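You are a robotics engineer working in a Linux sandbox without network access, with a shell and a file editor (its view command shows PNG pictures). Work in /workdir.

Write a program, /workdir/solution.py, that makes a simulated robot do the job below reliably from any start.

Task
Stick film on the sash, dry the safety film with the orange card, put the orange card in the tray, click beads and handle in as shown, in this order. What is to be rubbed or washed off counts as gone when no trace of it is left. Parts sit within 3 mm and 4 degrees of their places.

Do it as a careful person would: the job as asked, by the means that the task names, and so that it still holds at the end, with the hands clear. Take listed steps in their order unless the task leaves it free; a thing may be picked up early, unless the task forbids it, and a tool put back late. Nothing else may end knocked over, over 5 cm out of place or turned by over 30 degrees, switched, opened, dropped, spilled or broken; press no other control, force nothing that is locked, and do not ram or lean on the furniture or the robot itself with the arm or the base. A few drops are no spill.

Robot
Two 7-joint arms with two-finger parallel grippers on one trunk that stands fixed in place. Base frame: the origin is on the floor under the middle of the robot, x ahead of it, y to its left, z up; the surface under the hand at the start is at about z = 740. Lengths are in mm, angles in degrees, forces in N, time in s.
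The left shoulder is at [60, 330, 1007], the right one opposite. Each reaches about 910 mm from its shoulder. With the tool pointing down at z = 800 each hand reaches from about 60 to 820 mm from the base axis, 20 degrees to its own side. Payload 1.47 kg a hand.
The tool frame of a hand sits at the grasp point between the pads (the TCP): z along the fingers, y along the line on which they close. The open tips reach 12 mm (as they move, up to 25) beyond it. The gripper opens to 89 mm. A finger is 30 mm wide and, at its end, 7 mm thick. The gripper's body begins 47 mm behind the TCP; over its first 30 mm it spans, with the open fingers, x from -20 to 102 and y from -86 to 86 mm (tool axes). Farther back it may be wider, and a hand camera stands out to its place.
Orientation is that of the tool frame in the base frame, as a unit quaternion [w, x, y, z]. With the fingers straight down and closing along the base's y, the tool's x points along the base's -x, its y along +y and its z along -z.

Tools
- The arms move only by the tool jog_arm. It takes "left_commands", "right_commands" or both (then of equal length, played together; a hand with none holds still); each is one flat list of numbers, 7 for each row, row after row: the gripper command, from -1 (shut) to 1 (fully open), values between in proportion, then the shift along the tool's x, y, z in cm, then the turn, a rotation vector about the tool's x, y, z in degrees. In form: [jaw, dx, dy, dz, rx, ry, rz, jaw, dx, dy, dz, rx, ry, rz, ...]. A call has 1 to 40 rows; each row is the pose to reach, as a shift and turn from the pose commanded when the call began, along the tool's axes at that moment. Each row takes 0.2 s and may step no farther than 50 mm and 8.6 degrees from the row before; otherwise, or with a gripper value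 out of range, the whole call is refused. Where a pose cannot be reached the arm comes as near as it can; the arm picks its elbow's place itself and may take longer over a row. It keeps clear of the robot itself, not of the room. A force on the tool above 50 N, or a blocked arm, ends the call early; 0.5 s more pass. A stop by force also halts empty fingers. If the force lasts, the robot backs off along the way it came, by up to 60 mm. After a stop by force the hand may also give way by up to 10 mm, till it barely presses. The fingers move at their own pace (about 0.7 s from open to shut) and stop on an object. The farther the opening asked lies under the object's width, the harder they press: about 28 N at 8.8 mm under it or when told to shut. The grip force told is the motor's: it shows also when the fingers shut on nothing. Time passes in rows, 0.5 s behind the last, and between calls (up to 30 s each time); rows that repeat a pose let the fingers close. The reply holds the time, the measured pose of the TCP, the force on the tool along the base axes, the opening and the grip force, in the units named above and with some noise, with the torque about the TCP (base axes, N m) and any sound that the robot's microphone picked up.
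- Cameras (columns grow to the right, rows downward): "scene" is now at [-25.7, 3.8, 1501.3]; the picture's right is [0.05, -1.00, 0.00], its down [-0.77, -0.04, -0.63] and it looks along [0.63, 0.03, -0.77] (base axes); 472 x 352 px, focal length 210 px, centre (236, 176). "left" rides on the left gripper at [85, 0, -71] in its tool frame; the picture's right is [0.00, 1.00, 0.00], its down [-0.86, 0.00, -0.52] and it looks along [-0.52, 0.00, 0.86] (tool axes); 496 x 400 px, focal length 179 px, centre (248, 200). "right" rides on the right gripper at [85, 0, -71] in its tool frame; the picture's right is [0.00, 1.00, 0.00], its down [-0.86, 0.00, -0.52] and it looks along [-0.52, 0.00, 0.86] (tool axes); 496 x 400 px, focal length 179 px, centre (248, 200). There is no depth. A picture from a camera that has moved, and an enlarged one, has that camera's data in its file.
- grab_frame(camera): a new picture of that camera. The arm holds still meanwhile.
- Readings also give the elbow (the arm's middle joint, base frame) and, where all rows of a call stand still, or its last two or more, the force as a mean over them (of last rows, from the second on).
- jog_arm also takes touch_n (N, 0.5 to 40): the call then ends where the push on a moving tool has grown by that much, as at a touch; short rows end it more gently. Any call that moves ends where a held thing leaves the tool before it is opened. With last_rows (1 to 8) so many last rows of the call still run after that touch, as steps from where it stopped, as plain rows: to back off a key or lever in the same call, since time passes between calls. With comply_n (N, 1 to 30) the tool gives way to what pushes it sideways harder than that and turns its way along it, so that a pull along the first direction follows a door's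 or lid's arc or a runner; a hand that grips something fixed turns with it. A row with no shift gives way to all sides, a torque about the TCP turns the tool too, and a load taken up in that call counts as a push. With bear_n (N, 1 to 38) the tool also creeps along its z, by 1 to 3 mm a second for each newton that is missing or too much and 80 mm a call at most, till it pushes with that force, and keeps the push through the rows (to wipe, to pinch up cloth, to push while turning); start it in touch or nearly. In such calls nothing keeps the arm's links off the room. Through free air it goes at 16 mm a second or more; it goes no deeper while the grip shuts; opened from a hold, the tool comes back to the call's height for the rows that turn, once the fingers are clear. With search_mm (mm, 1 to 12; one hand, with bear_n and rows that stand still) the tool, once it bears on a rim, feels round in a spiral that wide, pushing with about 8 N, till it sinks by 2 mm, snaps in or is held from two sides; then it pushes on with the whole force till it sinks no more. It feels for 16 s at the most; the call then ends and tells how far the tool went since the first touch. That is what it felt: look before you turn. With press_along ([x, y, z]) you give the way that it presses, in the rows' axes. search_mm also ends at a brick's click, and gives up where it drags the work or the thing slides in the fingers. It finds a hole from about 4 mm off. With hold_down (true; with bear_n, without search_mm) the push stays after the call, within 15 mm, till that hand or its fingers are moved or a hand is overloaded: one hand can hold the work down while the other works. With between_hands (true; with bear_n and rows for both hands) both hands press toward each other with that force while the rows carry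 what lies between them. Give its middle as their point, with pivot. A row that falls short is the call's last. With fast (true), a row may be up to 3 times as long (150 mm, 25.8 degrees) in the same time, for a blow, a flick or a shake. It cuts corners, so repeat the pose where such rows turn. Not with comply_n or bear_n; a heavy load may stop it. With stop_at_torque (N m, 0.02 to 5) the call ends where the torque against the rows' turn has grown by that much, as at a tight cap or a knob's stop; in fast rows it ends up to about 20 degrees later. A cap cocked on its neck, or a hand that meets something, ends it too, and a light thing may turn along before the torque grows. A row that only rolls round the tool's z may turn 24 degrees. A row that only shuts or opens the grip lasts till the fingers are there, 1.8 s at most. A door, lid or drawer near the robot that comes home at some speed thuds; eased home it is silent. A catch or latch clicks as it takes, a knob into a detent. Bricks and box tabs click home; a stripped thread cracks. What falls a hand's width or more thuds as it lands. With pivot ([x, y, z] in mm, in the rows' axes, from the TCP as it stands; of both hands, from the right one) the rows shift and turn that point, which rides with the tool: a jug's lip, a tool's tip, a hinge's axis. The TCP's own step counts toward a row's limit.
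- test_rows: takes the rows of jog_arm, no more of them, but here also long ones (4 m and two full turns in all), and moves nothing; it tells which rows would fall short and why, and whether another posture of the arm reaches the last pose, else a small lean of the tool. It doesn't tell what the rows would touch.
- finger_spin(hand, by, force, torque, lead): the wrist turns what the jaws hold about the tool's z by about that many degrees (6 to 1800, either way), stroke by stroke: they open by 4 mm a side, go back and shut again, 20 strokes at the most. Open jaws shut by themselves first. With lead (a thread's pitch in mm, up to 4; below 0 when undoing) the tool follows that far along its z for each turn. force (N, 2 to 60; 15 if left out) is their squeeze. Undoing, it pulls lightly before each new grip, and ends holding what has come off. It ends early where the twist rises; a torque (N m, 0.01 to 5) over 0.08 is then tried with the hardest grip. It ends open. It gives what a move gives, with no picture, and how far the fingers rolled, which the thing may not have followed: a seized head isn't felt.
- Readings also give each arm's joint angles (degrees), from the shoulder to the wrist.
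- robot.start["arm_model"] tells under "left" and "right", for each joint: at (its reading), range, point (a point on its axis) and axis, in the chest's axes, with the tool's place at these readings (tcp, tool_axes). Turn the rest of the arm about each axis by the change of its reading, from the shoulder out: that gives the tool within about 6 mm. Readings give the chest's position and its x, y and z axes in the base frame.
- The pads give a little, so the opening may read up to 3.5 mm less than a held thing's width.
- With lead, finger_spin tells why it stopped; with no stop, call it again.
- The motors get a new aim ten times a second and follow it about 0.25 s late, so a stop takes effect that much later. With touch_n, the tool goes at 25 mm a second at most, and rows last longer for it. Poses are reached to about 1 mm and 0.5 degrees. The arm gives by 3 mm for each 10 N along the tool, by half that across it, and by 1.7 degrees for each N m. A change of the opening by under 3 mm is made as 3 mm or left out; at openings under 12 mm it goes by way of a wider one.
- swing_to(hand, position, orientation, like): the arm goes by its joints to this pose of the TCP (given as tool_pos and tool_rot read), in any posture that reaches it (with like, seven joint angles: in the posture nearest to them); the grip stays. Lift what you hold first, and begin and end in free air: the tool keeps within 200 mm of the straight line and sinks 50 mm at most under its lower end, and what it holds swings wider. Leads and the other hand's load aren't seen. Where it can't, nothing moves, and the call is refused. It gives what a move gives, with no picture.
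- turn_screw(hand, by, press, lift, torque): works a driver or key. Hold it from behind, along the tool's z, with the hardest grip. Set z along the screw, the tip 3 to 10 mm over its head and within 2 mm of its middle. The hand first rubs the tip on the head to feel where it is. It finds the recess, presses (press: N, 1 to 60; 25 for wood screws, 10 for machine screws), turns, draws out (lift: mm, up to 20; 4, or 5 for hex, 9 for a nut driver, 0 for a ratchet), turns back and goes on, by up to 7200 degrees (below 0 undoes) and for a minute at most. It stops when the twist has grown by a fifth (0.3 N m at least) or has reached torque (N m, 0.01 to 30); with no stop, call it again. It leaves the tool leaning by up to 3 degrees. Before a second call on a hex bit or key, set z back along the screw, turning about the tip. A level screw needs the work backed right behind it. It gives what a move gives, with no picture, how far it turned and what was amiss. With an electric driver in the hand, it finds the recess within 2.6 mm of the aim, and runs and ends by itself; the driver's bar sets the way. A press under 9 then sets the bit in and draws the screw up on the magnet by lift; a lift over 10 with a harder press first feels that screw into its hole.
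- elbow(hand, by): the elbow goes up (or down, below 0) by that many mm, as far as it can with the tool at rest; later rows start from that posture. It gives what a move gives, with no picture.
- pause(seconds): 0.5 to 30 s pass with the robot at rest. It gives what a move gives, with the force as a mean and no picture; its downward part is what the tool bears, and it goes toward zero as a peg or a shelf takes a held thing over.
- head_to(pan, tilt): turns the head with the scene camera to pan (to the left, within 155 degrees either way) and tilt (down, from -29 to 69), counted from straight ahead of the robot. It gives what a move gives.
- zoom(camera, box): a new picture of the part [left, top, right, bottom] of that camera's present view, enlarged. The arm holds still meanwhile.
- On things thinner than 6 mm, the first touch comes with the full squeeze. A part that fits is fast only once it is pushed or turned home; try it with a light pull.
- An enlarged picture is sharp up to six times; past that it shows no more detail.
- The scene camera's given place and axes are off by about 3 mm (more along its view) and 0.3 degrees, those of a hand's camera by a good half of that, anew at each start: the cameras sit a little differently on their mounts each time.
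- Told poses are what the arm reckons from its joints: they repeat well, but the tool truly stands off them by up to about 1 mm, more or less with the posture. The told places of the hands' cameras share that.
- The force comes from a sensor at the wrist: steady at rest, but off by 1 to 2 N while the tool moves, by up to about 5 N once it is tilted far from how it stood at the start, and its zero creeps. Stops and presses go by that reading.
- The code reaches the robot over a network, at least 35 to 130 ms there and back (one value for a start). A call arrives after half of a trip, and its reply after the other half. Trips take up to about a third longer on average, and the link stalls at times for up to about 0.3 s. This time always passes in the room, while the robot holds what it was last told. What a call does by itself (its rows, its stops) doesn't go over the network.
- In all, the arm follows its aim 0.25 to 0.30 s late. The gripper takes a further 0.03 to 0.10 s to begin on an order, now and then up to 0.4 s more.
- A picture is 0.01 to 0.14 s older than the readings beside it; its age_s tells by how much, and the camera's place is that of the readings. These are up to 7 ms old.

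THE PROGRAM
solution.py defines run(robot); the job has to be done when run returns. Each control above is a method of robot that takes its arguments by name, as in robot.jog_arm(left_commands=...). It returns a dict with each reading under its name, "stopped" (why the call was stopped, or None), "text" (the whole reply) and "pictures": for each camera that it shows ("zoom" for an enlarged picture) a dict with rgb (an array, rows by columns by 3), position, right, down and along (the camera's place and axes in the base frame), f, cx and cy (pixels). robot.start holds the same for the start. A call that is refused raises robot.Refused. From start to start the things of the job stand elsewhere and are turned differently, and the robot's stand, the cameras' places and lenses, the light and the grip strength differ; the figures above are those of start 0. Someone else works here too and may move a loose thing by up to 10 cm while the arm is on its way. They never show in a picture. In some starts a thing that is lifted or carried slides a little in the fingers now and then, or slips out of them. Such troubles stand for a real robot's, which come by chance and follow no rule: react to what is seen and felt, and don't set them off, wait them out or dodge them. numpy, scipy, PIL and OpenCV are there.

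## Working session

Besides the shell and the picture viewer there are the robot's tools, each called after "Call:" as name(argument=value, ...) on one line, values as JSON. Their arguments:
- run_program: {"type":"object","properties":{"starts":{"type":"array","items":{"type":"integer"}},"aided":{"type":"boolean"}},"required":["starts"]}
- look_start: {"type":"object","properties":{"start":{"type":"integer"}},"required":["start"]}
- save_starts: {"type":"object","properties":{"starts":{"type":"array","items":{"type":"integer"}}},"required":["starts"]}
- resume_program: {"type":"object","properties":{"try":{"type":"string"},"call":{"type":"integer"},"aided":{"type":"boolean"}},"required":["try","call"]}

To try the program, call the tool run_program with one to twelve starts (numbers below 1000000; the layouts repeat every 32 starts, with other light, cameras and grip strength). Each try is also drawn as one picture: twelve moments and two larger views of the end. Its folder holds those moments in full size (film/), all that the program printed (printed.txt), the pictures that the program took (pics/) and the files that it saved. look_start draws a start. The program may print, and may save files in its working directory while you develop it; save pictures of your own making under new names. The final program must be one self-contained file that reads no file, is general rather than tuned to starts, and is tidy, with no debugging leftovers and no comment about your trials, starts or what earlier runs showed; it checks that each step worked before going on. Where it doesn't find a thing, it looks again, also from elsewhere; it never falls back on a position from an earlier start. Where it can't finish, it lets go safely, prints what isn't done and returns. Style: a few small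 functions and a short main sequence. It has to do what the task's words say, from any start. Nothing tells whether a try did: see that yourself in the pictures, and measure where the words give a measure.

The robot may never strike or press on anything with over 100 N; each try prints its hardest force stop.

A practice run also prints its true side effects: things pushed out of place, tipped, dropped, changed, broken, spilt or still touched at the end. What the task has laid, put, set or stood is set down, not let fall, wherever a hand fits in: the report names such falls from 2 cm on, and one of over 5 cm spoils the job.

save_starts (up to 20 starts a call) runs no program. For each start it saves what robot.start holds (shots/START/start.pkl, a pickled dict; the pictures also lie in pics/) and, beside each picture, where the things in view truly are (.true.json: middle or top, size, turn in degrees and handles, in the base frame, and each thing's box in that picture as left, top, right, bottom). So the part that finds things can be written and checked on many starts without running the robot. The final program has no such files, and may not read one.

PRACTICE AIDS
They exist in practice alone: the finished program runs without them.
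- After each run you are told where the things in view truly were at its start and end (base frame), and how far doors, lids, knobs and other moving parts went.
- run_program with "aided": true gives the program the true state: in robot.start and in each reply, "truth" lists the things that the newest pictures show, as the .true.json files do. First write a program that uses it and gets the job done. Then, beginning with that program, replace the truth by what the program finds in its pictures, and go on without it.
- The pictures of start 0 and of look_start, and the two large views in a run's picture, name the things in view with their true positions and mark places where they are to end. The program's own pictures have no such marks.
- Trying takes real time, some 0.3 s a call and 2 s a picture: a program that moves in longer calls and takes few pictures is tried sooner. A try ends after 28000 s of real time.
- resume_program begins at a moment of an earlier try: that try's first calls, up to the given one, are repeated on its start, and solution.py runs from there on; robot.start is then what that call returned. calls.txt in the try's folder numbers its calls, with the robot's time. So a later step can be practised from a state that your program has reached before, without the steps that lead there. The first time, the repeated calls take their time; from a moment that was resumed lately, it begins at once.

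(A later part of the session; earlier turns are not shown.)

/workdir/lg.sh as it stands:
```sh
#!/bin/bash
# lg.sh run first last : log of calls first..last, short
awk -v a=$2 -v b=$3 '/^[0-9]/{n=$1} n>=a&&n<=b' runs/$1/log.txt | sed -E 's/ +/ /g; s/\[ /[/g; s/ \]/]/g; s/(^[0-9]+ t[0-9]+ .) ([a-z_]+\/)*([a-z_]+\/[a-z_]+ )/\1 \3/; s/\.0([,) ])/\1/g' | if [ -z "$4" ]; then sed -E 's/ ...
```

```bash
cd /workdir; cat src/1_base.py; cat src/5_main.py
```

```text
"""Glaze a small sash: stick the film on, dry it with the card, put the card in the tray,
then click in the four beads and the handle.

Lengths are in mm, angles in degrees. A pose on the bench is (x, y, yaw) in the base frame.
"""
import cv2
import numpy as np
from scipy.ndimage import gaussian_filter1d
from scipy.spatial.transform import Rotation

TABLE, GLASS, RIM, LINER_TOP, CARD_TOP, SPINDLE_TOP = 740, 766.5, 778.3, 790.3, 821, 795
LONG, SHORT, BEAD_WIDTH, BEAD_HEIGHT, HUB, CARD_WIDTH = 199, 116, 11, 20, 21, 7.5
SPINDLE = (-88, -40)        # on the sash
DEEP = 14                   # how far the fingers reach down a bead while they carry it
TIP = 24                    # from the TCP to the shut fingertips
CARD_EDGE = 69              # from the TCP to the wiping edge of the held card
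WRIST = 247                 # from the TCP back to the wrist
REACH = 700                 # from shoulder to wrist, with some bend left in the elbow


class Failed(Exception):
    """A step did not work out."""


def check(condition, trouble):
    if not condition:
        raise Failed(trouble)


# ---------------------------------------------------------------- geometry

def vec(*values):
    return np.array(values, float)


def turn(axis, angle):
    return cv2.Rodrigues(np.radians(angle) * np.asarray(axis, float))[0]


def rx(angle):
    return turn((1, 0, 0), angle)


def ry(angle):
    return turn((0, 1, 0), angle)


def rz(angle):
    return turn((0, 0, 1), angle)


UP = vec(0, 0, 1)
CAMERA, CAMERA_AXES = vec(85, 0, -71), ry(-31) @ rz(90)


def down(yaw):
    """Tool pointing straight down, with its camera on the side that yaw points to."""
    return rz(yaw) @ rx(180)


def on(pose, x, y, z):
    """Base-frame point at (x, y) of a thing's own frame and at height z."""
    return vec(*pose[:2], 0) + rz(pose[2]) @ vec(x, y, z)


def project(camera, points):
    ray = np.asarray(points) - camera['position']
    scale = camera['f'] / (ray @ camera['along'])
    return np.stack([camera['cx'] + scale * (ray @ camera['right']),
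                     camera['cy'] + scale * (ray @ camera['down'])], -1)


# ---------------------------------------------------------------- arms

class Chain:
    """Kinematics of one arm, used to choose postures away from the joint limits."""

    def __init__(self, start, hand):
        model = start['arm_model'][hand]
        self.at, self.limits = np.array(model['at']), np.array(model['range'])
        self.points = np.array(model['point']) + start['chest position']
        self.axes = np.array(model['axis']) / np.linalg.norm(model['axis'], axis=1)[:, None]
        self.tcp = np.array(model['tcp']) + start['chest position']
        self.tool = Rotation.from_matrix(np.transpose(model['tool_axes'])).as_matrix()

    def forward(self, q):
        R, shift, points, axes = np.eye(3), np.zeros(3), [], []
        for point, axis, angle in zip(self.points, self.axes, q - self.at):
            points.append(R @ point + shift)
            axes.append(R @ axis)
            R = R @ turn(axis, angle)
            shift = points[-1] - R @ point
        return R @ self.tcp + shift, R @ self.tool, np.array(points), np.array(axes)

    def solve(self, p, R, q):
        rest = q * [1, 1, 1, 1, 0, 1, 0]
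        for k in range(60):
            p_now, R_now, points, axes = self.forward(q)
            miss = np.r_[(p - p_now) / 300, cv2.Rodrigues(R @ R_now.T)[0].ravel()]
            J = np.vstack([np.cross(axes, p_now - points).T / 300, axes.T])
            inverse = J.T @ np.linalg.inv(J @ J.T + 1e-3 * np.eye(6))
            step = np.degrees(inverse @ miss) + (k < 40) * .3 * (np.eye(7) - inverse @ J) @ (rest - q)
            q = np.clip(q + step / max(1, np.abs(step).max() / 23), self.limits[:, 0] + 3, self.limits[:, 1] - 3)
        return q, 300 * np.linalg.norm(miss)

    def posture(self, p, R, near):
        """Cost and joint angles of the most comfortable posture for a tool pose."""
        options = []
        for seed in [vec(20, 0, 0, 105, q5, 75, q7) for q5 in (0, 80, -80) for q7 in (-120, 0, 120)]:
            q, miss = self.solve(p, R, seed)
            margin = np.abs(q[:, None] - self.limits).min()
            options.append((100 * miss + .3 * np.abs(q[[1, 2, 4]]).sum() + 5 * max(0, 30 - margin)
                            + .1 * np.abs(q - near).sum(), q))
        return min(options, key=lambda option: option[0])


class Arm:
    """One arm, moved in base-frame poses. Both arms share `readings`, the newest reply."""

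    def __init__(self, robot, hand, readings):
        self.robot, self.hand, self.readings = robot, hand, readings
        self.chain = Chain(robot.start, hand)
        self.shoulder, self.side = self.chain.points[0], 1 if hand == 'left' else -1
        self.opening, self.clicked, self.picked_at = 89, False, None
        self.sash, self.bare_sash, self.camera_shift = None, None, np.zeros(3)

    def reading(self, name):
        return np.array(self.readings[f'{self.hand}_{name}'], float)

    p = property(lambda self: self.reading('tool_pos'))
    R = property(lambda self: Rotation.from_quat(np.roll(self.reading('tool_rot'), -1)).as_matrix())
    gap = property(lambda self: float(self.reading('finger_gap')))
    loaded = property(lambda self: self.opening == 0 and self.gap > 2)

    def call(self, tool, **arguments):
        try:
            reply = getattr(self.robot, tool)(**arguments)
        except self.robot.Refused as refusal:
            raise Failed(f'{tool} was refused: {refusal}') from None
        self.readings.update(reply)
        self.clicked |= any(sound in str(reply.get('heard')) for sound in ('snap', 'click'))
        return reply

    def jog(self, p, R, rows, opening=None, **options):
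        shift = self.R.T @ (p - self.p) / 10
        spin = Rotation.from_matrix(self.R.T @ R).as_rotvec(degrees=True)
        rows = min(40, int(max(rows, np.linalg.norm(spin) // 7.5 + 1)))
        before, self.opening = self.opening, self.opening if opening is None else min(opening, 89)
        commands = [[2 * (before + (self.opening - before) * t) / 89 - 1, *shift * t, *spin * t]
                    for t in np.arange(1, rows + 1) / rows]
        return self.call('jog_arm', **{f'{self.hand}_commands': np.ravel(commands).tolist()}, **options)

    def go(self, p, R=None, step=35):
        """Move in a straight line through free air."""
        R = self.R if R is None else R
        for _ in range(3):
            stopped = self.jog(p, R, np.linalg.norm(p - self.p) // step + 1)['stopped']
            check(not stopped, stopped)
            if np.linalg.norm(p - self.p) < 3:
                return
        check(np.linalg.norm(p - self.p) < 15, f'the {self.hand} arm falls short')

    def feel(self, p, R=None, force=3):
        """Move slowly toward p. Tells whether something was touched on the way."""
        rows = np.linalg.norm(p - self.p) // 4 + 1
        return bool(self.jog(p, self.R if R is None else R, rows, touch_n=force)['stopped'])

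    def press(self, force, slide=(0, 0, 0), rows=8, **options):
        """Bear straight down, sliding if asked."""
        self.jog(self.p + slide, self.R, rows, bear_n=force, press_along=(self.R.T @ -UP).tolist(), **options)

    def touch(self, spot, R):
        """Come down on a spot with the shut fingertips. Gives the TCP's height that is due there."""
        p = spot + (15 * abs(R[2, 0]) + 7 * abs(R[2, 1])) * UP - TIP * R[:, 2]
        self.go(self.p + max(10, p[2] + 35 - self.p[2]) * UP)
        self.grip(0)
        self.go(p + 35 * UP, R)
        check(self.feel(p - 12 * UP, R), 'the fingers met nothing')
        return p[2]

    def grip(self, opening):
        self.jog(self.p, self.R, 1, opening)

    def holds(self, width, tolerance=2.5):
        return self.opening == 0 and abs(self.gap - width) < tolerance

    def take(self, name, width):
        """Shut the fingers on a thing, and open them again if what they meet is not that wide."""
        opening = self.opening
        self.grip(0)
        if not self.holds(width):
            self.grip(opening)
            raise Failed(f'the {name} is not between the fingers')

    def is_fast(self):
        """Try the held thing with a light pull."""
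        self.jog(self.p + 6 * UP, self.R, 6)
        return self.reading('contact_force')[2] < -5

    def posture(self, p, R):
        return self.chain.posture(p, R, self.reading('joint angles'))

    def swing(self, p, R):
        """Go by the joints to a pose high above the bench."""
        self.rise()
        stopped = self.call('swing_to', hand=self.hand, position=p.tolist(), like=self.posture(p, R)[1].tolist(),
                            orientation=np.roll(Rotation.from_matrix(R).as_quat(), 1).tolist())['stopped']
        check(not stopped, stopped)

    def inward(self, p):
        """Level direction and distance from p to the shoulder."""
        way = (self.shoulder - p) * (1, 1, 0)
        return way / np.linalg.norm(way), np.linalg.norm(way)

    def lean(self, tip, R):
        """R, leaned toward the shoulder as far as it takes to reach a point with the fingertips."""
        way, distance = self.inward(tip)
        angle = np.degrees(np.arcsin(np.clip((distance - REACH + 5) / (WRIST + TIP), 0, .7)))
        return turn(np.cross(UP, way), angle) @ R

    def rise(self, height=910):
        """Draw the hand up out of the work, and a little toward the shoulder if it is far out."""
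        if self.p[2] < height - 5:
            self.go(self.p + 30 * UP)
            way, distance = self.inward(self.p)
            self.go(self.p + max(0, height - self.p[2]) * UP + np.clip(distance - 640, 0, 80) * way)

    def park(self):
        self.swing(vec(300, self.side * 450, 1050), down(0))

    def picture(self, point, half):
        """Enlarged hand-camera picture of the level rectangle with the given half sides round a point."""
        right, below, along = (self.R @ CAMERA_AXES).T
        camera = dict(self.robot.start['pictures'][self.hand], position=self.p + self.R @ CAMERA,
                      right=right, down=below, along=along)
        corners = project(camera, [point + vec(a * half[0], b * half[1], 0) for a in (-1, 1) for b in (-1, 1)])
        size = camera['rgb'].shape[1::-1]
        box = np.r_[np.clip(corners.min(0), 0, np.subtract(size, 80)), np.clip(corners.max(0), 80, size)]
        picture = self.call('zoom', camera=self.hand, box=box.astype(int).tolist())['pictures']['zoom']
        return dict(picture, position=picture['position'] + self.R @ self.camera_shift)

    def look_from(self, point, height, yaw=0):
        """Bring the hand camera straight above a point, or as near to that as the arm reaches."""
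        R = rz(yaw) @ ry(-12) @ down(0)
        p = point + height * UP - R @ CAMERA
        stretch = p - WRIST * R[:, 2] - self.shoulder
        p = p - stretch * max(0, 1 - REACH / np.linalg.norm(stretch))
        self.swing(p, R)
        self.go(p, R)

    def look_down(self, point, height, half, yaw=0):
        self.look_from(point, height, yaw)
        return self.picture(point, half)


# ---------------------------------------------------------------- the job

def locate_sash(left, right):
    right.park()
    left.park()
    measure_sash(right, find_sash(right))
    right.park()
    measure_sash(left, right.sash)


def free_hands(arms):
    """Put back what the hands hold, and take them out of the way."""
    for arm in arms:
        try:
            if arm.loaded:
                set_down(arm, *arm.picked_at)
            arm.grip(max(arm.opening, arm.gap + 8))
            arm.park()
        except Failed as trouble:
            print(f'While freeing the {arm.hand} hand: {trouble}.')


def attempt(left, right, tries, step):
    """Try a step until it works, and tell whether it did. Between tries only the card is kept in hand."""
    for _ in range(tries):
        try:
            step()
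            return True
        except Failed as trouble:
            print(f'At {left.readings["time_s"]:.0f} s: {trouble}.')
        free_hands([right] if left.holds(CARD_WIDTH, 1.5) else [right, left])
    free_hands([right, left])
    return False


def run(robot):
    readings = dict(robot.start)
    left, right = Arm(robot, 'left', readings), Arm(robot, 'right', readings)
    steps = [('finding the sash', 3, lambda: locate_sash(left, right)),
             ('peeling the film', 3, lambda: peel_film(left)),
             ('laying the film', 1, lambda: lay_film(left, right)),
             ('sticking the film', 2, lambda: stick_film(left, right)),
             ('drying the film', 4, lambda: dry_film(left)),
             ('putting the card in the tray', 4, lambda: stow_card(left)),
             ('the far long bead', 6, lambda: fit_bead(left, right, LONG, 64.5, 0, -90, -1)),
             ('the near long bead', 6, lambda: fit_bead(left, right, LONG, -64.5, 0, -90, 1)),
             ('the left short bead', 6, lambda: fit_bead(left, right, SHORT, 0, 94.5, 0, -1)),
             ('the right short bead', 6, lambda: fit_bead(left, right, SHORT, 0, -94.5, 0, 1)),
             ('the handle', 6, lambda: fit_handle(left, right))]
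    for k, (_, tries, step) in enumerate(steps):
        if not attempt(left, right, tries, step):
            print('Not done:', ', '.join(name for name, _, _ in steps[k:]))
            return
    right.park()
    print('Done.')
```

```bash
cd /workdir; cat src/2_vis.py; cat src/4_beads.py
```

```text
# ---------------------------------------------------------------- finding things by their outlines

WHITE, DARK, GREY = (0, .3, .7), (0, -.3, -.7), (-1, 0, 1.6)
BLUE, ORANGE, YELLOW, WOOD = (-1, 0, 1), (3, -2, 0), (0, 1.5, -1), (1, 0, -1)


class Shape:
    """An outline at height z: sides of (x, y, outward normal) samples. In `colour`, a mix of the
    log colour channels, it is brighter inside than outside, or a bright line if `line` is set."""

    def __init__(self, sides, z, colour=WHITE, line=False, usual=True):
        self.sides, self.z, self.colour, self.line, self.usual = sides, z, colour, line, usual


class Lie(Shape):
    """A way in which a part lies: its outline and height, its width between the fingers, the rolls
    about its length of which one brings its underside down, and the hand's yaws that may grip it."""

    def __init__(self, sides, height, width, rolls, flips=(0, 180), **options):
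        super().__init__(sides, TABLE + height, **options)
        self.width, self.rolls, self.flips = width, rolls, flips
        self.level = TABLE + max(2, height - 12)


def edge(a, b):
    a, b = vec(*a), vec(*b)
    length = np.linalg.norm(b - a)
    t = np.linspace(.12, .88, max(4, int(length / 4)))[:, None]
    return np.c_[a + t * (b - a), np.tile(vec(b[1] - a[1], a[0] - b[0]) / length, (len(t), 1))]


def arc(radius, first, last):
    t = np.radians(np.linspace(first, last, 8))
    return np.c_[radius * np.cos(t), radius * np.sin(t), np.cos(t), np.sin(t)]


def rectangle(dx, dy):
    corners = vec((1, -1), (1, 1), (-1, 1), (-1, -1)) * (dx / 2, dy / 2)
    return [edge(corners[k - 1], corners[k]) for k in range(4)]


FRAME = Shape(rectangle(210, 270), RIM)
LINER = Shape(rectangle(116, 208), LINER_TOP, YELLOW)
FILM = Shape(rectangle(136, 196.5), LINER_TOP, line=True)
FRAME_CORNER = Shape([edge((-45, -135), (105, -135)), edge((105, -135), (105, 100))], RIM)
LAID_FILM = Shape([edge((-30, -98.3), (68, -98.3)), edge((68.2, -110), (68.2, 110))], GLASS + .5, GREY)
HOLDER = Shape(rectangle(59, 135), TABLE + 9, WOOD)
CARD = Shape(rectangle(9, 100), CARD_TOP - 2, ORANGE)
LAID_CARD = Shape(rectangle(100, 72), TABLE + 8, ORANGE)
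TRAY = Shape(rectangle(140, 124), TABLE + 21, BLUE)
BEADS = {length: [Lie(rectangle(length, 17.5), 10, BEAD_HEIGHT, (90, -90)),
                  Lie(rectangle(length, BEAD_WIDTH), 19, BEAD_WIDTH, (0,)),
                  Lie(rectangle(length, BEAD_WIDTH), 19, BEAD_WIDTH, (180,), colour=DARK, usual=False)]
         for length in (LONG, SHORT)}
HANDLE_TOP = [arc(10.5, -140, -20), arc(10.5, 20, 140), edge((-12, 4.4), (-80, 6.9)), edge((-80, -6.9), (-12, -4.4))]
HANDLE_SIDE = [edge((-10, -8.5), (10, -8.5)), edge((10, -8.5), (10, 8.5)), edge((10, 8.3), (-90, 8)),
               edge((-90, -3.7), (-12, -3.7))]
SOCKET = [side * (1, 1, -1, -1) for side in rectangle(7, 7)]
HANDLE = [Lie(HANDLE_TOP, 14.4, HUB, (0,)),
          Lie(HANDLE_TOP + SOCKET, 15, HUB - 1.5, (180,), (0,), usual=False),
          Lie(HANDLE_SIDE, 14, 17, (-90,), (0,), usual=False),
          Lie([side * (1, -1, 1, -1) for side in HANDLE_SIDE], 14, 17, (90,), (0,), usual=False)]


def sample(picture, colour, points):
    """Log brightness in a colour at base-frame points; NaN where they are out of the picture."""
    image = np.log(picture['rgb'].astype(np.float32) + 12) @ np.float32(colour)
    pixels = (project(picture, points) - .5).astype(np.float32)
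    return cv2.remap(image, pixels[..., 0], pixels[..., 1], cv2.INTER_LINEAR, borderValue=np.nan)


def grid(centre, half, z, step):
    x, y = np.meshgrid(*[np.arange(c - h, c + h, step) for c, h in zip(centre, half)], indexing='ij')
    return np.stack([x, y, np.full(x.shape, z)], -1)


def sash_grid(sash, half, z, step):
    return on(sash, 0, 0, 0) + grid((0, 0), half, z, step) @ rz(sash[2]).T


def match(picture, shape, centre, half, yaws, step, allowed):
    """Best score (0 to 1) and pose of one shape in an area. Every side has to show for a high score."""
    pad = int(max(np.hypot(*side[:, :2].T).max() for side in shape.sides) / step) + 2
    points = grid(centre, np.add(half, pad * step), shape.z, step / 2)
    slope = np.nan_to_num(np.gradient(cv2.GaussianBlur(sample(picture, shape.colour, points), (7, 7), 1.5)[::2, ::2], step))
    gx, gy = slope / (np.hypot(*slope) + .015)
    points = points[::2, ::2][pad:-pad, pad:-pad]
    (n, m), mask, best = points.shape[:2], allowed(points), (-1, None)
    for yaw in yaws:
        R, sides = rz(yaw)[:2, :2].T, []
        for side in shape.sides:
            side = side[::len(side) // 9 + 1]
            places = zip(np.rint(side[:, :2] @ R / step).astype(int) + pad, np.float32(side[:, 2:] @ R))
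            sides.append(-sum(a * gx[i:i + n, j:j + m] + b * gy[i:i + n, j:j + m]
                              for (i, j), (a, b) in places) / len(side))
        score = (np.mean(sides, 0) + np.min(sides, 0)) / 2 * mask
        peak = np.unravel_index(np.argmax(score), score.shape)
        if score[peak] > best[0]:
            best = score[peak], vec(*points[peak][:2], yaw)
    return best


def search(picture, shapes, centre, half, yaws, step=2, least=.62, allowed=lambda points: 1):
    """Pose and shape of the best match in an area, or (None, None) if nothing there fits.
    Of two shapes that fit alike, the one with more sides wins."""
    (score, pose), shape = max(((match(picture, shape, centre, half, yaws, step, allowed), shape) for shape in shapes),
                               key=lambda found: found[0][0] + .03 * len(found[1].sides))
    return (pose, shape) if score > least else (None, None)


def refine(picture, shape, pose, reaches=(3, 1.5), scaled=False):
    """Pull an outline onto the nearest edges. Gives its pose, its apparent size (if scaled)
    and the share of it that fits."""
    model, scale = np.vstack(shape.sides), 1
    share = np.concatenate([np.full(len(side), len(side) ** -.25) for side in shape.sides])
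    for reach in reaches:
        R = rz(pose[2])[:, :2].T
        spokes, normals = scale * model[:, :2] @ R, model[:, 2:] @ R
        t = np.arange(-reach - 2, reach + 2.05, .1)
        profiles = sample(picture, shape.colour, (on(pose, 0, 0, shape.z) + spokes)[:, None] + normals[:, None] * t[:, None])
        if shape.line:
            smooth = gaussian_filter1d(profiles, 3)
            edges = np.nan_to_num(smooth - np.maximum(np.roll(smooth, 12, 1), np.roll(smooth, -12, 1)))[:, 20:-20]
        else:
            edges = -np.nan_to_num(gaussian_filter1d(profiles, 6, order=1))[:, 20:-20]
        offsets, clear = t[20:-20][edges.argmax(1)], edges.max(1) > (.03 if shape.line else .003)
        A = np.c_[normals[:, :2], np.radians(np.cross(spokes, normals)[:, 2]), scaled * (spokes * normals).sum(1)]
        misses = np.zeros(len(A))
        for _ in range(6):
            weights = share * clear / np.hypot(1, 4 * misses / reach)
            change = np.linalg.lstsq(A * weights[:, None], offsets * weights, rcond=1e-6)[0]
            misses = offsets - A @ change
        pose, scale = pose + change[:3], scale * (1 + change[3])
    return pose, scale, np.mean(clear & (np.abs(misses) < 1))


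def find_sash(arm):
    """Rough pose of the sash, from the head camera."""
    for pan, tilt in ((0, 50), (-20, 45), (20, 55)):
        arm.call('head_to', pan=pan, tilt=tilt)
        picture = arm.call('grab_frame', camera='scene')['pictures']['scene']
        pose, _ = search(picture, [FRAME], (600, -50), (200, 300), range(-21, 22, 3), step=3)
        if pose is not None:
            return pose
    raise Failed('the sash is not to be seen')


def measure_sash(arm, rough):
    """Look at the sash from two sides. That gives its pose and how the camera sits off its mount."""
    equations, values, yaws = [], [], []
    for yaw, height in ((0, 240), (-90 * arm.side, 290)):
        picture = arm.look_down(on(rough, 0, 0, RIM), height, (135, 165), yaw)
        pose, _ = search(picture, [FRAME], rough, (30, 30), rough[2] + np.arange(-4, 5), step=3)
        check(pose is not None, 'the sash is not where it was seen')
        pose, scale, _ = refine(picture, FRAME, pose, (6, 3, 1.5), scaled=True)
        equations.append(np.c_[np.eye(3, 2), -arm.R])
        values += [*pose[:2], height * (1 - 1 / scale)]
        yaws.append(pose[2])
        rough = pose
    solution = np.linalg.lstsq(np.vstack(equations), values, rcond=None)[0]
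    arm.sash, arm.camera_shift = vec(*solution[:2], np.mean(yaws)), arm.camera_shift + solution[2:]


def survey(arm, name, shapes, yaws, ignore=()):
    """Rough pose of a thing on this arm's side of the sash, looked for from one place after another.
    Faint matches and unusual shapes count only in a second round."""
    def allowed(points):
        x, y, _ = np.moveaxis((points - on(arm.sash, 0, 0, 0)) @ rz(arm.sash[2]), -1, 0)
        free = ((np.abs(x) > 125) | (np.abs(y) > 155)) & (np.abs(arm.side * y - 225) < 375) & (np.abs(x - 25) < 265)
        for pose in ignore:
            free &= np.linalg.norm(points[..., :2] - pose[:2], axis=-1) > 25
        return free

    for wanted, least in (([shape for shape in shapes if shape.usual], .7), (shapes, .62)):
        for x, y in ((-40, 300), (110, 270), (-130, 130), (-100, 440), (100, 440), (100, 80)):
            spot = on(arm.sash, x, y * arm.side, TABLE + 10)
            picture = arm.look_down(spot, 410, (230, 280))
            pose, shape = search(picture, wanted, spot, (230, 280), yaws, least=least, allowed=allowed)
            if pose is not None:
                return pose, shape
    raise Failed(f'the {name} is not to be seen')


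def sash_view(arm):
    """Log brightness of the sash from above, on a millimetre grid in its own frame."""
    picture = arm.look_down(on(arm.sash, 0, 0, RIM), 380, (140, 170))
    points = sash_grid(arm.sash, (118, 148), RIM + 8, 1)
    return cv2.GaussianBlur(np.nan_to_num(sample(picture, WHITE, points)), (7, 7), 1.2)


def fallen_part(arm):
    """Pose of a long thing on the sash that was not there before, or None."""
    view, near = sash_view(arm), np.ones((5, 5))
    view -= np.median(view - arm.bare_sash)
    change = np.maximum(view - cv2.dilate(arm.bare_sash, near), cv2.erode(arm.bare_sash, near) - view) > .22
    labels = change * cv2.connectedComponents(cv2.dilate(np.uint8(change), np.ones((25, 25))))[1]
    counts = np.bincount(labels.ravel(), change.ravel())
    if counts.max() < 150:
        return None
    dx, dy, x, y = cv2.fitLine(np.float32(np.argwhere(labels == counts.argmax())), cv2.DIST_L2, 0, .01, .01).ravel()
    return vec(*on(arm.sash, x - 118, y - 148, 0)[:2], arm.sash[2] + np.degrees(np.arctan2(dy, dx)))


def inspect(arm, name, shape, rough, half):
    """Exact pose of a thing, from close above its rough pose."""
    picture = arm.look_down(on(rough, 0, 0, shape.z), 230, half)
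    pose, _ = search(picture, [shape], rough, (30, 30), rough[2] + np.arange(-6, 7))
    check(pose is not None, f'the {name} is no longer where it was seen')
    return refine(picture, shape, pose)[0], picture


# ---------------------------------------------------------------- picking parts off the table

def grasp_pose(arm, part, level, flip):
    """Tool pose that grips a part at its origin, with the fingertips down to a level."""
    R = arm.lean(on(part, 0, 0, level), down(part[2] + flip))
    raised = 15 * abs(R[2, 0]) + 17 * abs(R[2, 1])
    return on(part, 0, 0, level + raised) + R[:, 2] * (raised - 4) / R[2, 2] * (1, 1, 0) - TIP * R[:, 2], R


def easiest_grasp(arm, part, level, flips=(0, 180)):
    return min((grasp_pose(arm, part, level, flip) for flip in flips), key=lambda pose: awkwardness(arm, *pose))


def flip_of(part, R):
    """Yaw of a hand that is lined up with a part, counted from the part: 0 or 180."""
    return 180 * (rz(part[2])[:, 0] @ R[:, 0] < 0)


def awkwardness(arm, p, R):
    """Cost of a tool pose: the arm's posture, and whether the camera comes near the leaflet or the wall."""
    x, y, _ = (p + R @ CAMERA - on(arm.sash, 0, 0, 0)) @ rz(arm.sash[2])
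    return arm.posture(p, R)[0] + 300 * ((x > 190 and y > -320) or y < -600)


def hover(arm, lies, part, lie):
    """Bring the open hand over a part, looking again until the part is seen right below it.
    Gives its pose, its lie and the tool pose that grips it, or None if it is not there."""
    arm.grip(60)
    for _ in range(4):
        p, R = easiest_grasp(arm, part, lie.level, lie.flips)
        arm.swing(p - 130 * R[:, 2], R)
        arm.go(p - 65 * R[:, 2], R)
        half = np.abs(np.vstack(lie.sides)[:, :2] @ rz(part[2])[:2, :2].T).max(0) + 25
        picture = arm.picture(on(part, 0, 0, lie.z), half)
        seen, lie = search(picture, lies, part, (20, 20), part[2] + np.arange(-8, 9), step=1)
        if seen is None:
            break
        before, part = part, refine(picture, lie, seen)[0]
        if np.abs(part - before).max() < 6 and flip_of(part, R) in lie.flips:
            return part, lie, *grasp_pose(arm, part, lie.level, flip_of(part, R))
    return None


def drag(arm, part, lie, R, shift, room=False):
    """Slide a part over the table under the shut fingertips. If there is room behind the part
    and it is to go crosswise, hook the fingertips behind it instead."""
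    spot, across = on(part, np.vstack(lie.sides)[:, 0].mean(), 0, lie.z), rz(part[2])[:, 1]
    if room and abs(shift @ across) > .7 * np.linalg.norm(shift):
        back = -26 * np.sign(shift @ across) * across
        spot, shift = vec(*(spot + back)[:2], TABLE), shift - back / 2
        R = arm.lean(spot, down(part[2] + flip_of(part, R)))
    else:
        spot += np.clip(50 * R[2, 1], -5, 5) * R[:, 1]
    arm.touch(spot, R)
    arm.press(3, shift, rows=8 + np.linalg.norm(shift) // 10)


def nearer(arm, part):
    """Shift that brings a far part toward the shoulder, round the corner of the jig."""
    x, y, _ = (on(part, 0, 0, 0) - on(arm.sash, 0, 0, 0)) @ rz(arm.sash[2])
    if x > 130 and y > -260:
        return rz(arm.sash[2]) @ vec(0, -280 - y, 0)
    way, distance = arm.inward(on(part, 0, 0, 0))
    return (distance - REACH + 10) * way


def descend(arm, p, R):
    """Lower the open fingers to a pose. If one of them lands on something before that, stop just
    above it and give the level direction away from that finger; else give a zero vector."""
    unloaded = arm.reading('torque')
    if not arm.feel(p, R) or arm.p[2] < p[2] + 2.5:
        return np.zeros(3)
    arm.press(10, rows=4)
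    force, torque = arm.reading('contact_force'), 1000 * (arm.reading('torque') - unloaded)
    arm.press(1, rows=4)
    arm.go(arm.p + 3 * UP)
    across = R[:, 1] * (1, 1, 0)
    return -np.sign((torque - np.cross(TIP * R[:, 2], force)) @ np.cross(across, UP)) * across


def pick(arm, name, lies, yaws):
    """Find a part, drag it clear if need be, and lift it. Gives the pose and the way it lay in."""
    empty = []
    for _ in range(6):
        part, lie = survey(arm, name, lies, yaws, empty)
        found = hover(arm, lies, part, lie)
        if found is None:
            empty.append(part)
            continue
        part, lie, p, R = found
        if abs(R[2, 1]) > .12:
            drag(arm, part, lie, R, nearer(arm, part), room=True)
            continue
        arm.grip(lie.width + 9)
        arm.go(p - 45 * R[:, 2], R)
        away = descend(arm, p, R)
        if away.any():
            drag(arm, part, lie, R, 22 * away)
            continue
        arm.take(name, lie.width)
        arm.picked_at = arm.p, arm.R
        arm.rise()
        return part, lie
    raise Failed(f'there is no way to grip the {name}')


def set_down(arm, p, R):
    """Lower what the hand holds toward a tool pose until it rests level there, and let go."""
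    arm.swing(p - (p[2] - 920) / R[2, 2] * R[:, 2], R)
    arm.feel(p + 10 * R[:, 2], R)
    arm.press(14, rows=16)
    arm.grip(arm.gap + 12)
    arm.rise()


def clear_sash(arm):
    """Note how the sash looks before a part is fetched. At a later try, take what has fallen on it
    since back to the table, going by feel as its height is not known."""
    if arm.bare_sash is None or arm.picked_at is None:
        arm.bare_sash = sash_view(arm)
        return
    for along, opening in ((0, 32), (0, 24), (25, 32), (-25, 24), (0, 32)):
        part = fallen_part(arm)
        if part is None:
            return
        spot = on(part, along, 0, GLASS + 1)
        p, R = easiest_grasp(arm, vec(*spot[:2], part[2]), spot[2])
        arm.grip(opening)
        arm.swing(p + 120 * UP, R)
        arm.go(p + 55 * UP, R)
        away = descend(arm, p, R)
        arm.grip(0)
        if arm.holds(16, 8) and not arm.is_fast():
            set_down(arm, *arm.picked_at)
        else:
            arm.grip(32)
            arm.go(p + 55 * UP)
            arm.touch(spot + 8 * UP, R)
            arm.press(3, 20 * away)
    check(fallen_part(arm) is None, 'a part lies loose on the sash')


def brightness(arm, point):
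    """Mean log brightness round a point."""
    return np.nanmean(sample(arm.picture(point, (40, 40)), WHITE, grid(point[:2], (13, 13), point[2], 1)))


def turn_upright(left, right, part, lie, reach, hold):
    """The left hand takes the picked part by the end that lies `reach` from its origin and rolls its
    underside down; the right hand takes it back in the tool pose `hold`, given from that origin."""
    def roll(angle):
        for step in np.linspace(0, angle, abs(angle) // 90 + 1):
            left.go(p, R @ rz(step))

    def withdraw():
        left.grip(44)
        left.go(p - 70 * R[:, 2])
        left.park()

    middle, axes = vec(max(470, right.sash[0] - 120), right.sash[1] - 270, 930), rz(-90)
    spin = axes @ rz(-part[2])
    given = middle + spin @ (right.picked_at[0] - on(part, 0, 0, (TABLE + lie.z + 1) / 2)), spin @ right.picked_at[1]
    right.swing(*given)
    right.go(*given)
    p, R = middle - (reach - 25 + TIP) * axes[:, 0], axes @ ry(90)
    left.grip(50)
    left.swing(p - 90 * R[:, 2] + 30 * UP, R)
    left.go(p - 40 * R[:, 2], R)
    if not left.feel(p, R):
        left.grip(0)
    if not left.loaded:
        withdraw()
        raise Failed('the left hand missed the part')
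    left.picked_at = vec(*p[:2], TABLE + 30), axes @ ry(125)
    right.grip(50)
    right.go(right.p + 35 * UP)
    top = middle + axes @ hold[0], axes @ hold[1]
    right.go(top[0] + 35 * UP, top[1])
    tops = []
    for angle in lie.rolls:
        roll(angle)
        tops.append(brightness(right, middle + 9 * UP))
    if tops[0] > tops[-1]:
        roll(lie.rolls[0])
    check(left.loaded, 'the part slipped out of the left hand')
    right.go(*top, step=15)
    right.go(*top)
    right.grip(0)
    check(right.loaded, 'the right hand missed the part')
    withdraw()


def push_home(arm, **options):
    """Push the held part in. If it clicks or stands a light pull, let go of it and tell so."""
    for force in (26, 34):
        if not arm.clicked:
            arm.press(force, **options)
    if not arm.clicked:
        arm.press(2)
        if not arm.is_fast():
            return False
    arm.grip(arm.gap + 8)
    arm.rise()
    arm.bare_sash = None
    return True


# ---------------------------------------------------------------- beads

def bead_grip(bead, lean, depth):
    """Tool pose that holds a bead standing on the glass, with the fingertips `depth` below its top."""
    R = rz(bead[2]) @ lean
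    return on(bead, 0, 0, GLASS + BEAD_HEIGHT - depth + 15 * abs(R[2, 0])) - TIP * R[:, 2], R


def lean_along(arm, slot):
    """The least lean of the hand along a bead that brings its slot within reach."""
    centre, along = on(slot, 0, 0, GLASS), rz(slot[2])[:, 0]
    near = np.sign(arm.inward(centre)[0] @ along)
    angle = next((angle for angle in range(20) if arm.inward(
        centre + near * along * (WRIST + 40) * np.sin(np.radians(angle)))[1] < REACH + 5), 20)
    return ry(near * angle) @ down(0)


def regrip(arm, p, R):
    """Let the bead stand on the glass by itself, and take it again."""
    arm.grip(BEAD_WIDTH + 4)
    arm.go(p, R)
    arm.take('bead', BEAD_WIDTH)


def seat_bead(arm, slot, inner, lean):
    """Stand the bead slantwise in the recess, where it has room, and turn it so that the walls
    centre it. Take it higher up, to clear the frame, slide it against its side wall and push it home."""
    slantwise = arm.sash + (0, 0, slot[2] - arm.sash[2] + 25)
    p, R = bead_grip(slantwise, lean, DEEP)
    arm.swing(p + 100 * UP, R)
    arm.go(p + 30 * UP, R)
    check(arm.feel(p - 8 * UP, R) and arm.holds(BEAD_WIDTH), 'the bead did not meet the glass')
    regrip(arm, p, R)
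    beside = vec(*on(slot, 0, 14 * inner, 0)[:2], slot[2])
    arm.go(*bead_grip(beside, lean, DEEP - 2.5), step=4)
    arm.clicked = False
    for depth, beyond in ((4.5, 2.5), (3, 5)):
        regrip(arm, *bead_grip(beside, lean, depth))
        arm.feel(*bead_grip(vec(*on(slot, 0, -beyond * inner, 0)[:2], slot[2]), lean, depth - 1), force=3 * beyond)
        arm.feel(arm.p - 8 * UP)
        if push_home(arm):
            return
        arm.go(*bead_grip(beside, lean, depth - 1), step=4)
    regrip(arm, *bead_grip(beside, lean, DEEP))
    raise Failed('the bead did not click in')


def fit_bead(left, right, length, x, y, yaw, inner):
    """Fit a bead at (x, y, yaw) on the sash; `inner` is the side of it that faces the glass."""
    slot = vec(*on(right.sash, x, y, 0)[:2], right.sash[2] + yaw)
    clear_sash(right)
    part, lie = pick(right, 'bead', BEADS[length], range(0, 180, 2))
    part[2] += flip_of(part, right.R)
    lean = lean_along(right, slot)
    hold = bead_grip((0, 0, 0), lean, DEEP)[0] - (GLASS + BEAD_HEIGHT / 2) * UP, lean
    turn_upright(left, right, part, lie, length / 2, hold)
    seat_bead(right, slot, inner, lean)


# ---------------------------------------------------------------- handle

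def fit_handle(left, right):
    """Grip the handle by its hub and push it onto the spindle, with the lever to the left."""
    clear_sash(right)
    for _ in range(4):
        handle, lie = pick(right, 'handle', HANDLE, range(0, 360, 4))
        p, R = right.picked_at
        if lie is not HANDLE[0]:
            turn_upright(left, right, handle, lie, 95, ((TIP - 6) * UP, down(0)))
            R = down(-90)
        elif R[2, 2] < -np.cos(np.radians(5)):
            break
        set_down(right, on(right.sash, -30, -330, p[2]), R)
    spin = rz(right.sash[2] - 90 - handle[2])
    p, R = on(right.sash, *SPINDLE, SPINDLE_TOP) + spin @ (p - on(handle, 0, 0, TABLE)), spin @ R
    right.swing(p + 90 * UP, R)
    right.go(p + 8 * UP, R)
    right.go(p + 8 * UP, R)
    right.clicked = False
    check(right.feel(p - 16 * UP, R) and right.holds(HUB), 'the handle did not meet the spindle')
    check(push_home(right, **({'search_mm': 5} if right.p[2] > p[2] - 4 else {})), 'the handle did not click in')
```

```bash
cd /workdir; cat fl.sh cl.sh fs.py; cat tmp/e_film.py; cat dev/expbase.py; ls runs | tail -30; ./fl.sh 061_start38 40 98
```

```text
#!/bin/bash
./cl.sh $1 $2 $3 400 | grep -E " l |OFFSET|press|feel|stopped|FAILED" | sed -E 's/ rel \[[^]]*\]//g; s/\| refine[^|]*//g; s/(lay_film|film_offset|stick_film|smooth)\///; s/gap [0-9.]* //; s/\{.(.).: ([0-9]*)\}/\1\2/' | cut -c1-${4:-150}
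#!/bin/bash
# cl.sh run first last [width]: one line per call, truths appended
./lg.sh $1 $2 $3 $5 | sed -E 's/safety film//; s/^([0-9]+) t[0-9]+ /\1 /; s/\.([] ])/\1/g' | awk '/^[0-9]/{printf "\n%s", $0; next} {printf " |%s", $0}' | sed -E 's/ +/ /g' | cut -c1-${4:-170}; echo
import re,glob,sys
for d in sorted(glob.glob('runs/'+sys.argv[1])):
    try: L=open(d+'/log.txt').read().split('\n')
    except: continue
    f=lambda s:' '.join('%.1f'%float(x) for x in re.findall(r'-?\d+\.?\d*|nan',s))
    offs=['(%s)'%f(l.split('OFFSET')[1]) for l in L if 'FILM_OFFSET' in l]
    F=[(i,l) for i,l in enumerate(L) if 'T safety film' in l]
    if not offs: print(d); continue
    k=next((i for i,l in enumerate(L) if 'stick_film/park' in l),len(L))
    sh=lambda l: re.sub(r'\.0|,','',re.sub(r' rel.*','',l.split('film')[1]))
    pre=[l for i,l in F if i<k][-1]
    print(d[5:].replace('start',''),*offs[:-1],sh(pre),'->',offs[-1],sh(F[-1][1]),*[l.strip()[:70] for l in L if 'FAILED' in l])
def run(robot):
    left, right = begin(robot)
    peel_film(left); lay_film(left, right); stick_film(left, right)

def arms(robot):
    if 'left' not in robot.start.get('pictures', {}):
        robot.start['pictures'] = {h: robot.grab_frame(camera=h)['pictures'][h] for h in ('left', 'right')}
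    readings = dict(robot.start)
    return Arm(robot, 'left', readings), Arm(robot, 'right', readings)
def truth(arm, name):
    return [t for t in arm.readings.get('truth', []) if t['name'] == name]
def begin(robot):
    left, right = arms(robot)
    locate_sash(left, right); left.park()
    return left, right
def resumed(robot, x0, y0):
    left, right = arms(robot)
    left.sash = right.sash = vec(x0, y0, 0)
    for a in (left, right): a.opening = 0 if a.gap < 3 else a.gap
    return left, right
def sideview(right):
    right.rise()
    R = rz(90) @ ry(-35) @ down(0)
    right.go(on(right.sash, 20, -150, 900), R); right.go(on(right.sash, 20, -110, 835), R)
    right.picture(on(right.sash, 0, 50, GLASS), (80, 110))
    right.go(on(right.sash, 20, -150, 900), R)
def auto(robot):
    left, right = arms(robot)
    p = left.p
    return resumed(robot, round((p[0] + 58 - 40) / 50) * 50 + 40, round((p[1] - 67) / 50) * 50)
058_start106
058_start107
058_start68
058_start73
058_start97
059_start104
059_start105
059_start106
059_start107
059_start108
059_start109
059_start110
059_start111
059_start32
059_start33
059_start34
059_start35
060_start32
061_start104
061_start108
061_start109
061_start110
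061_start111
061_start32
061_start36
061_start37
061_start38
061_start39
061_start40
061_start41
40 l go [532.3 64 818.5] F [0 0 0] | T (594, -1, 793) -87 22 (766, 819)
41 l go [533.4 67.7 812.5] F [0 0 0] | T (592, 2, 790) -88 17 (766, 813)
42 l feel t2 [532.8 67.6 809.6] F [0 0 0] TOUCH | T (591, 1, 788) -89 13 (766, 810)
45 r picture [530.3 -8.2 929.5] F [0 0 0] | FILM_OFFSET [1.07 0.96 1.89]
46 l align_film [533.8 67.1 809.6] F [-3 2 1] | T (592, 1, 788) -89 15 (766, 810)
47 r picture [530.1 -8 929.5] F [0 0 0] | FILM_OFFSET [1.23 0.94 1.58]
48 l align_film [534.5 67.3 808.7] F [-5 4 1] | T (592, 1, 788) -89 13 (766, 809)
49 r picture [530.1 -8 929.6] F [0 0 0] | FILM_OFFSET [1.51 0.91 1.28]
50 l align_film [534.5 67.3 808.7] F [-5 4 1] 
51 r picture [530.1 -8 929.6] F [0 0 0] | FILM_OFFSET [1.5 0.91 1.28]
52 l align_film [534.6 67.3 808.7] F [-5 4 1] 
53 r picture [530.1 -8 929.6] F [0 0 0] | FILM_OFFSET [1.49 0.92 1.26]
54 l align_film [534.6 67 809.4] F [-4 4 2] 
55 r picture [530.1 -8 929.6] F [0 0 0] | FILM_OFFSET [1.46 0.85 1.36]
56 l align_film [535.1 64.5 809.5] F [-2 2 0] | T (592, -2, 788) -90 14 (766, 810)
57 r picture [530.2 -8.1 929.5] F [0 0 0] | FILM_OFFSET [1.73 -1.66 1.02]
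58 l align_film [535 65.4 810] F [-1 0 0] | T (593, -2, 788) -90 9 (766, 810)
60 l lay_film [533.5 67.5 811.9] F [2 0 0] | T (592, 1, 789) -89 12 (766, 811)
61 l lay_film [532.1 64.5 818.3] F [0 0 0] | T (592, 0, 792) -90 26 (766, 818)
62 l lay_film [533.4 54.2 849.4] F [0 0 0] | T (593, -5, 808) -94 38 (766, 849)
63 l lay_film [533.5 29.9 887.1] F [0 0 0] | T (602, -19, 827) -84 44 (766, 887)
64 l lay_film [535 -1.8 917.1] F [0 0 0] | T (611, -28, 851) -72 60 (786, 916)
65 l lay_film [536.1 -41.6 940.4] F [0 0 0] | T (611, -69, 875) -74 60 (810, 940)
66 l lay_film [537.3 -41.6 987.3] F [0 0 0] | T (611, -69, 923) -77 60 (858, 987)
67 l go [537.2 -42.6 986.2] F [0 0 1] | T (611, -69, 922) -77 60 (857, 986)
68 l go [536.5 -41.1 941.9] F [0 0 1] | T (609, -67, 877) -79 60 (813, 941)
69 l go [535.1 -1.9 916.5] F [0 0 1] | T (607, -28, 852) -80 61 (787, 916)
70 l go [534 29.7 886.5] F [0 0 0] | T (605, -10, 826) -84 47 (767, 886)
71 l go [533.1 54.1 849.6] F [0 0 0] | T (596, -6, 808) -91 37 (766, 849)
72 l go [532.6 63.9 818.4] F [0 0 0] | T (592, -1, 792) -91 19 (766, 818)
73 l go [532.6 67.3 811.9] F [0 0 0] | T (591, 1, 789) -90 13 (766, 811)
74 l feel t2 [532.9 67.8 802.8] F [0 -2 1] | T (591, 1, 784) -89 5 (766, 802)
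77 r picture [529.8 -8.6 929.4] F [0 0 0] | FILM_OFFSET [0.84 0.98 0.5]
78 l align_film [532.5 68 802.5] F [-3 2 1] 
79 r picture [529.8 -8.7 929.5] F [0 0 0] | FILM_OFFSET [0.89 1.04 0.43]
80 l align_film [532.1 67 802.7] F [-2 2 0] | T (591, 1, 784) -89 6 (766, 802)
81 r picture [529.9 -8.7 929.4] F [0 0 0] | FILM_OFFSET [0.85 0.99 0.54]
82 l align_film [532.1 66.9 802.9] F [-1 4 0] 
83 r picture [529.9 -8.7 929.4] F [0 0 0] | FILM_OFFSET [0.84 0.94 0.59]
84 l align_film [532 66.9 802.8] F [-2 3 0] 
85 r picture [529.9 -8.7 929.4] F [0 0 0] | FILM_OFFSET [0.86 0.96 0.58]
86 l align_film [532 66.9 802.8] F [-2 3 0] 
87 r picture [529.9 -8.7 929.4] F [0 0 0] | FILM_OFFSET [0.84 0.95 0.58]
88 l align_film [531.9 66.8 802.9] F [-2 5 1] 
89 r picture [529.9 -8.6 929.4] F [0 0 0] | FILM_OFFSET [0.86 0.96 0.58]
90 l align_film [532 66.8 802.8] F [-2 5 1] 
92 l lay_film [532.3 64.7 812.1] F [0 0 0] | T (591, -1, 789) -89 21 (766, 811)
93 l lay_film [531.1 62.4 816.8] F [-2 -3 -2] | T (591, -1, 791) -90 31 (766, 816)
94 l lay_film [531.3 51 845.9] F [-2 -3 -5] | T (593, -6, 813) -96 58 (781, 846)
95 l lay_film [536.8 32.5 891] F [0 0 -6] | T (598, -13, 852) 178 90 (814, 891)
96 l lay_film [534 -2.2 916.3] F [0 0 -6] | T (594, -45, 876) 179 91 (835, 917)
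97 l lay_film [536.5 -40.3 941.3] F [0 0 -6] | T (596, -81, 899) -177 90 (856, 942)
98 l lay_film [537.1 -42 987.5] F [0 0 -7] | T (600, -67, 953) -174 89 (899, 1008) | FAILED the film slipped out of the fingers
```

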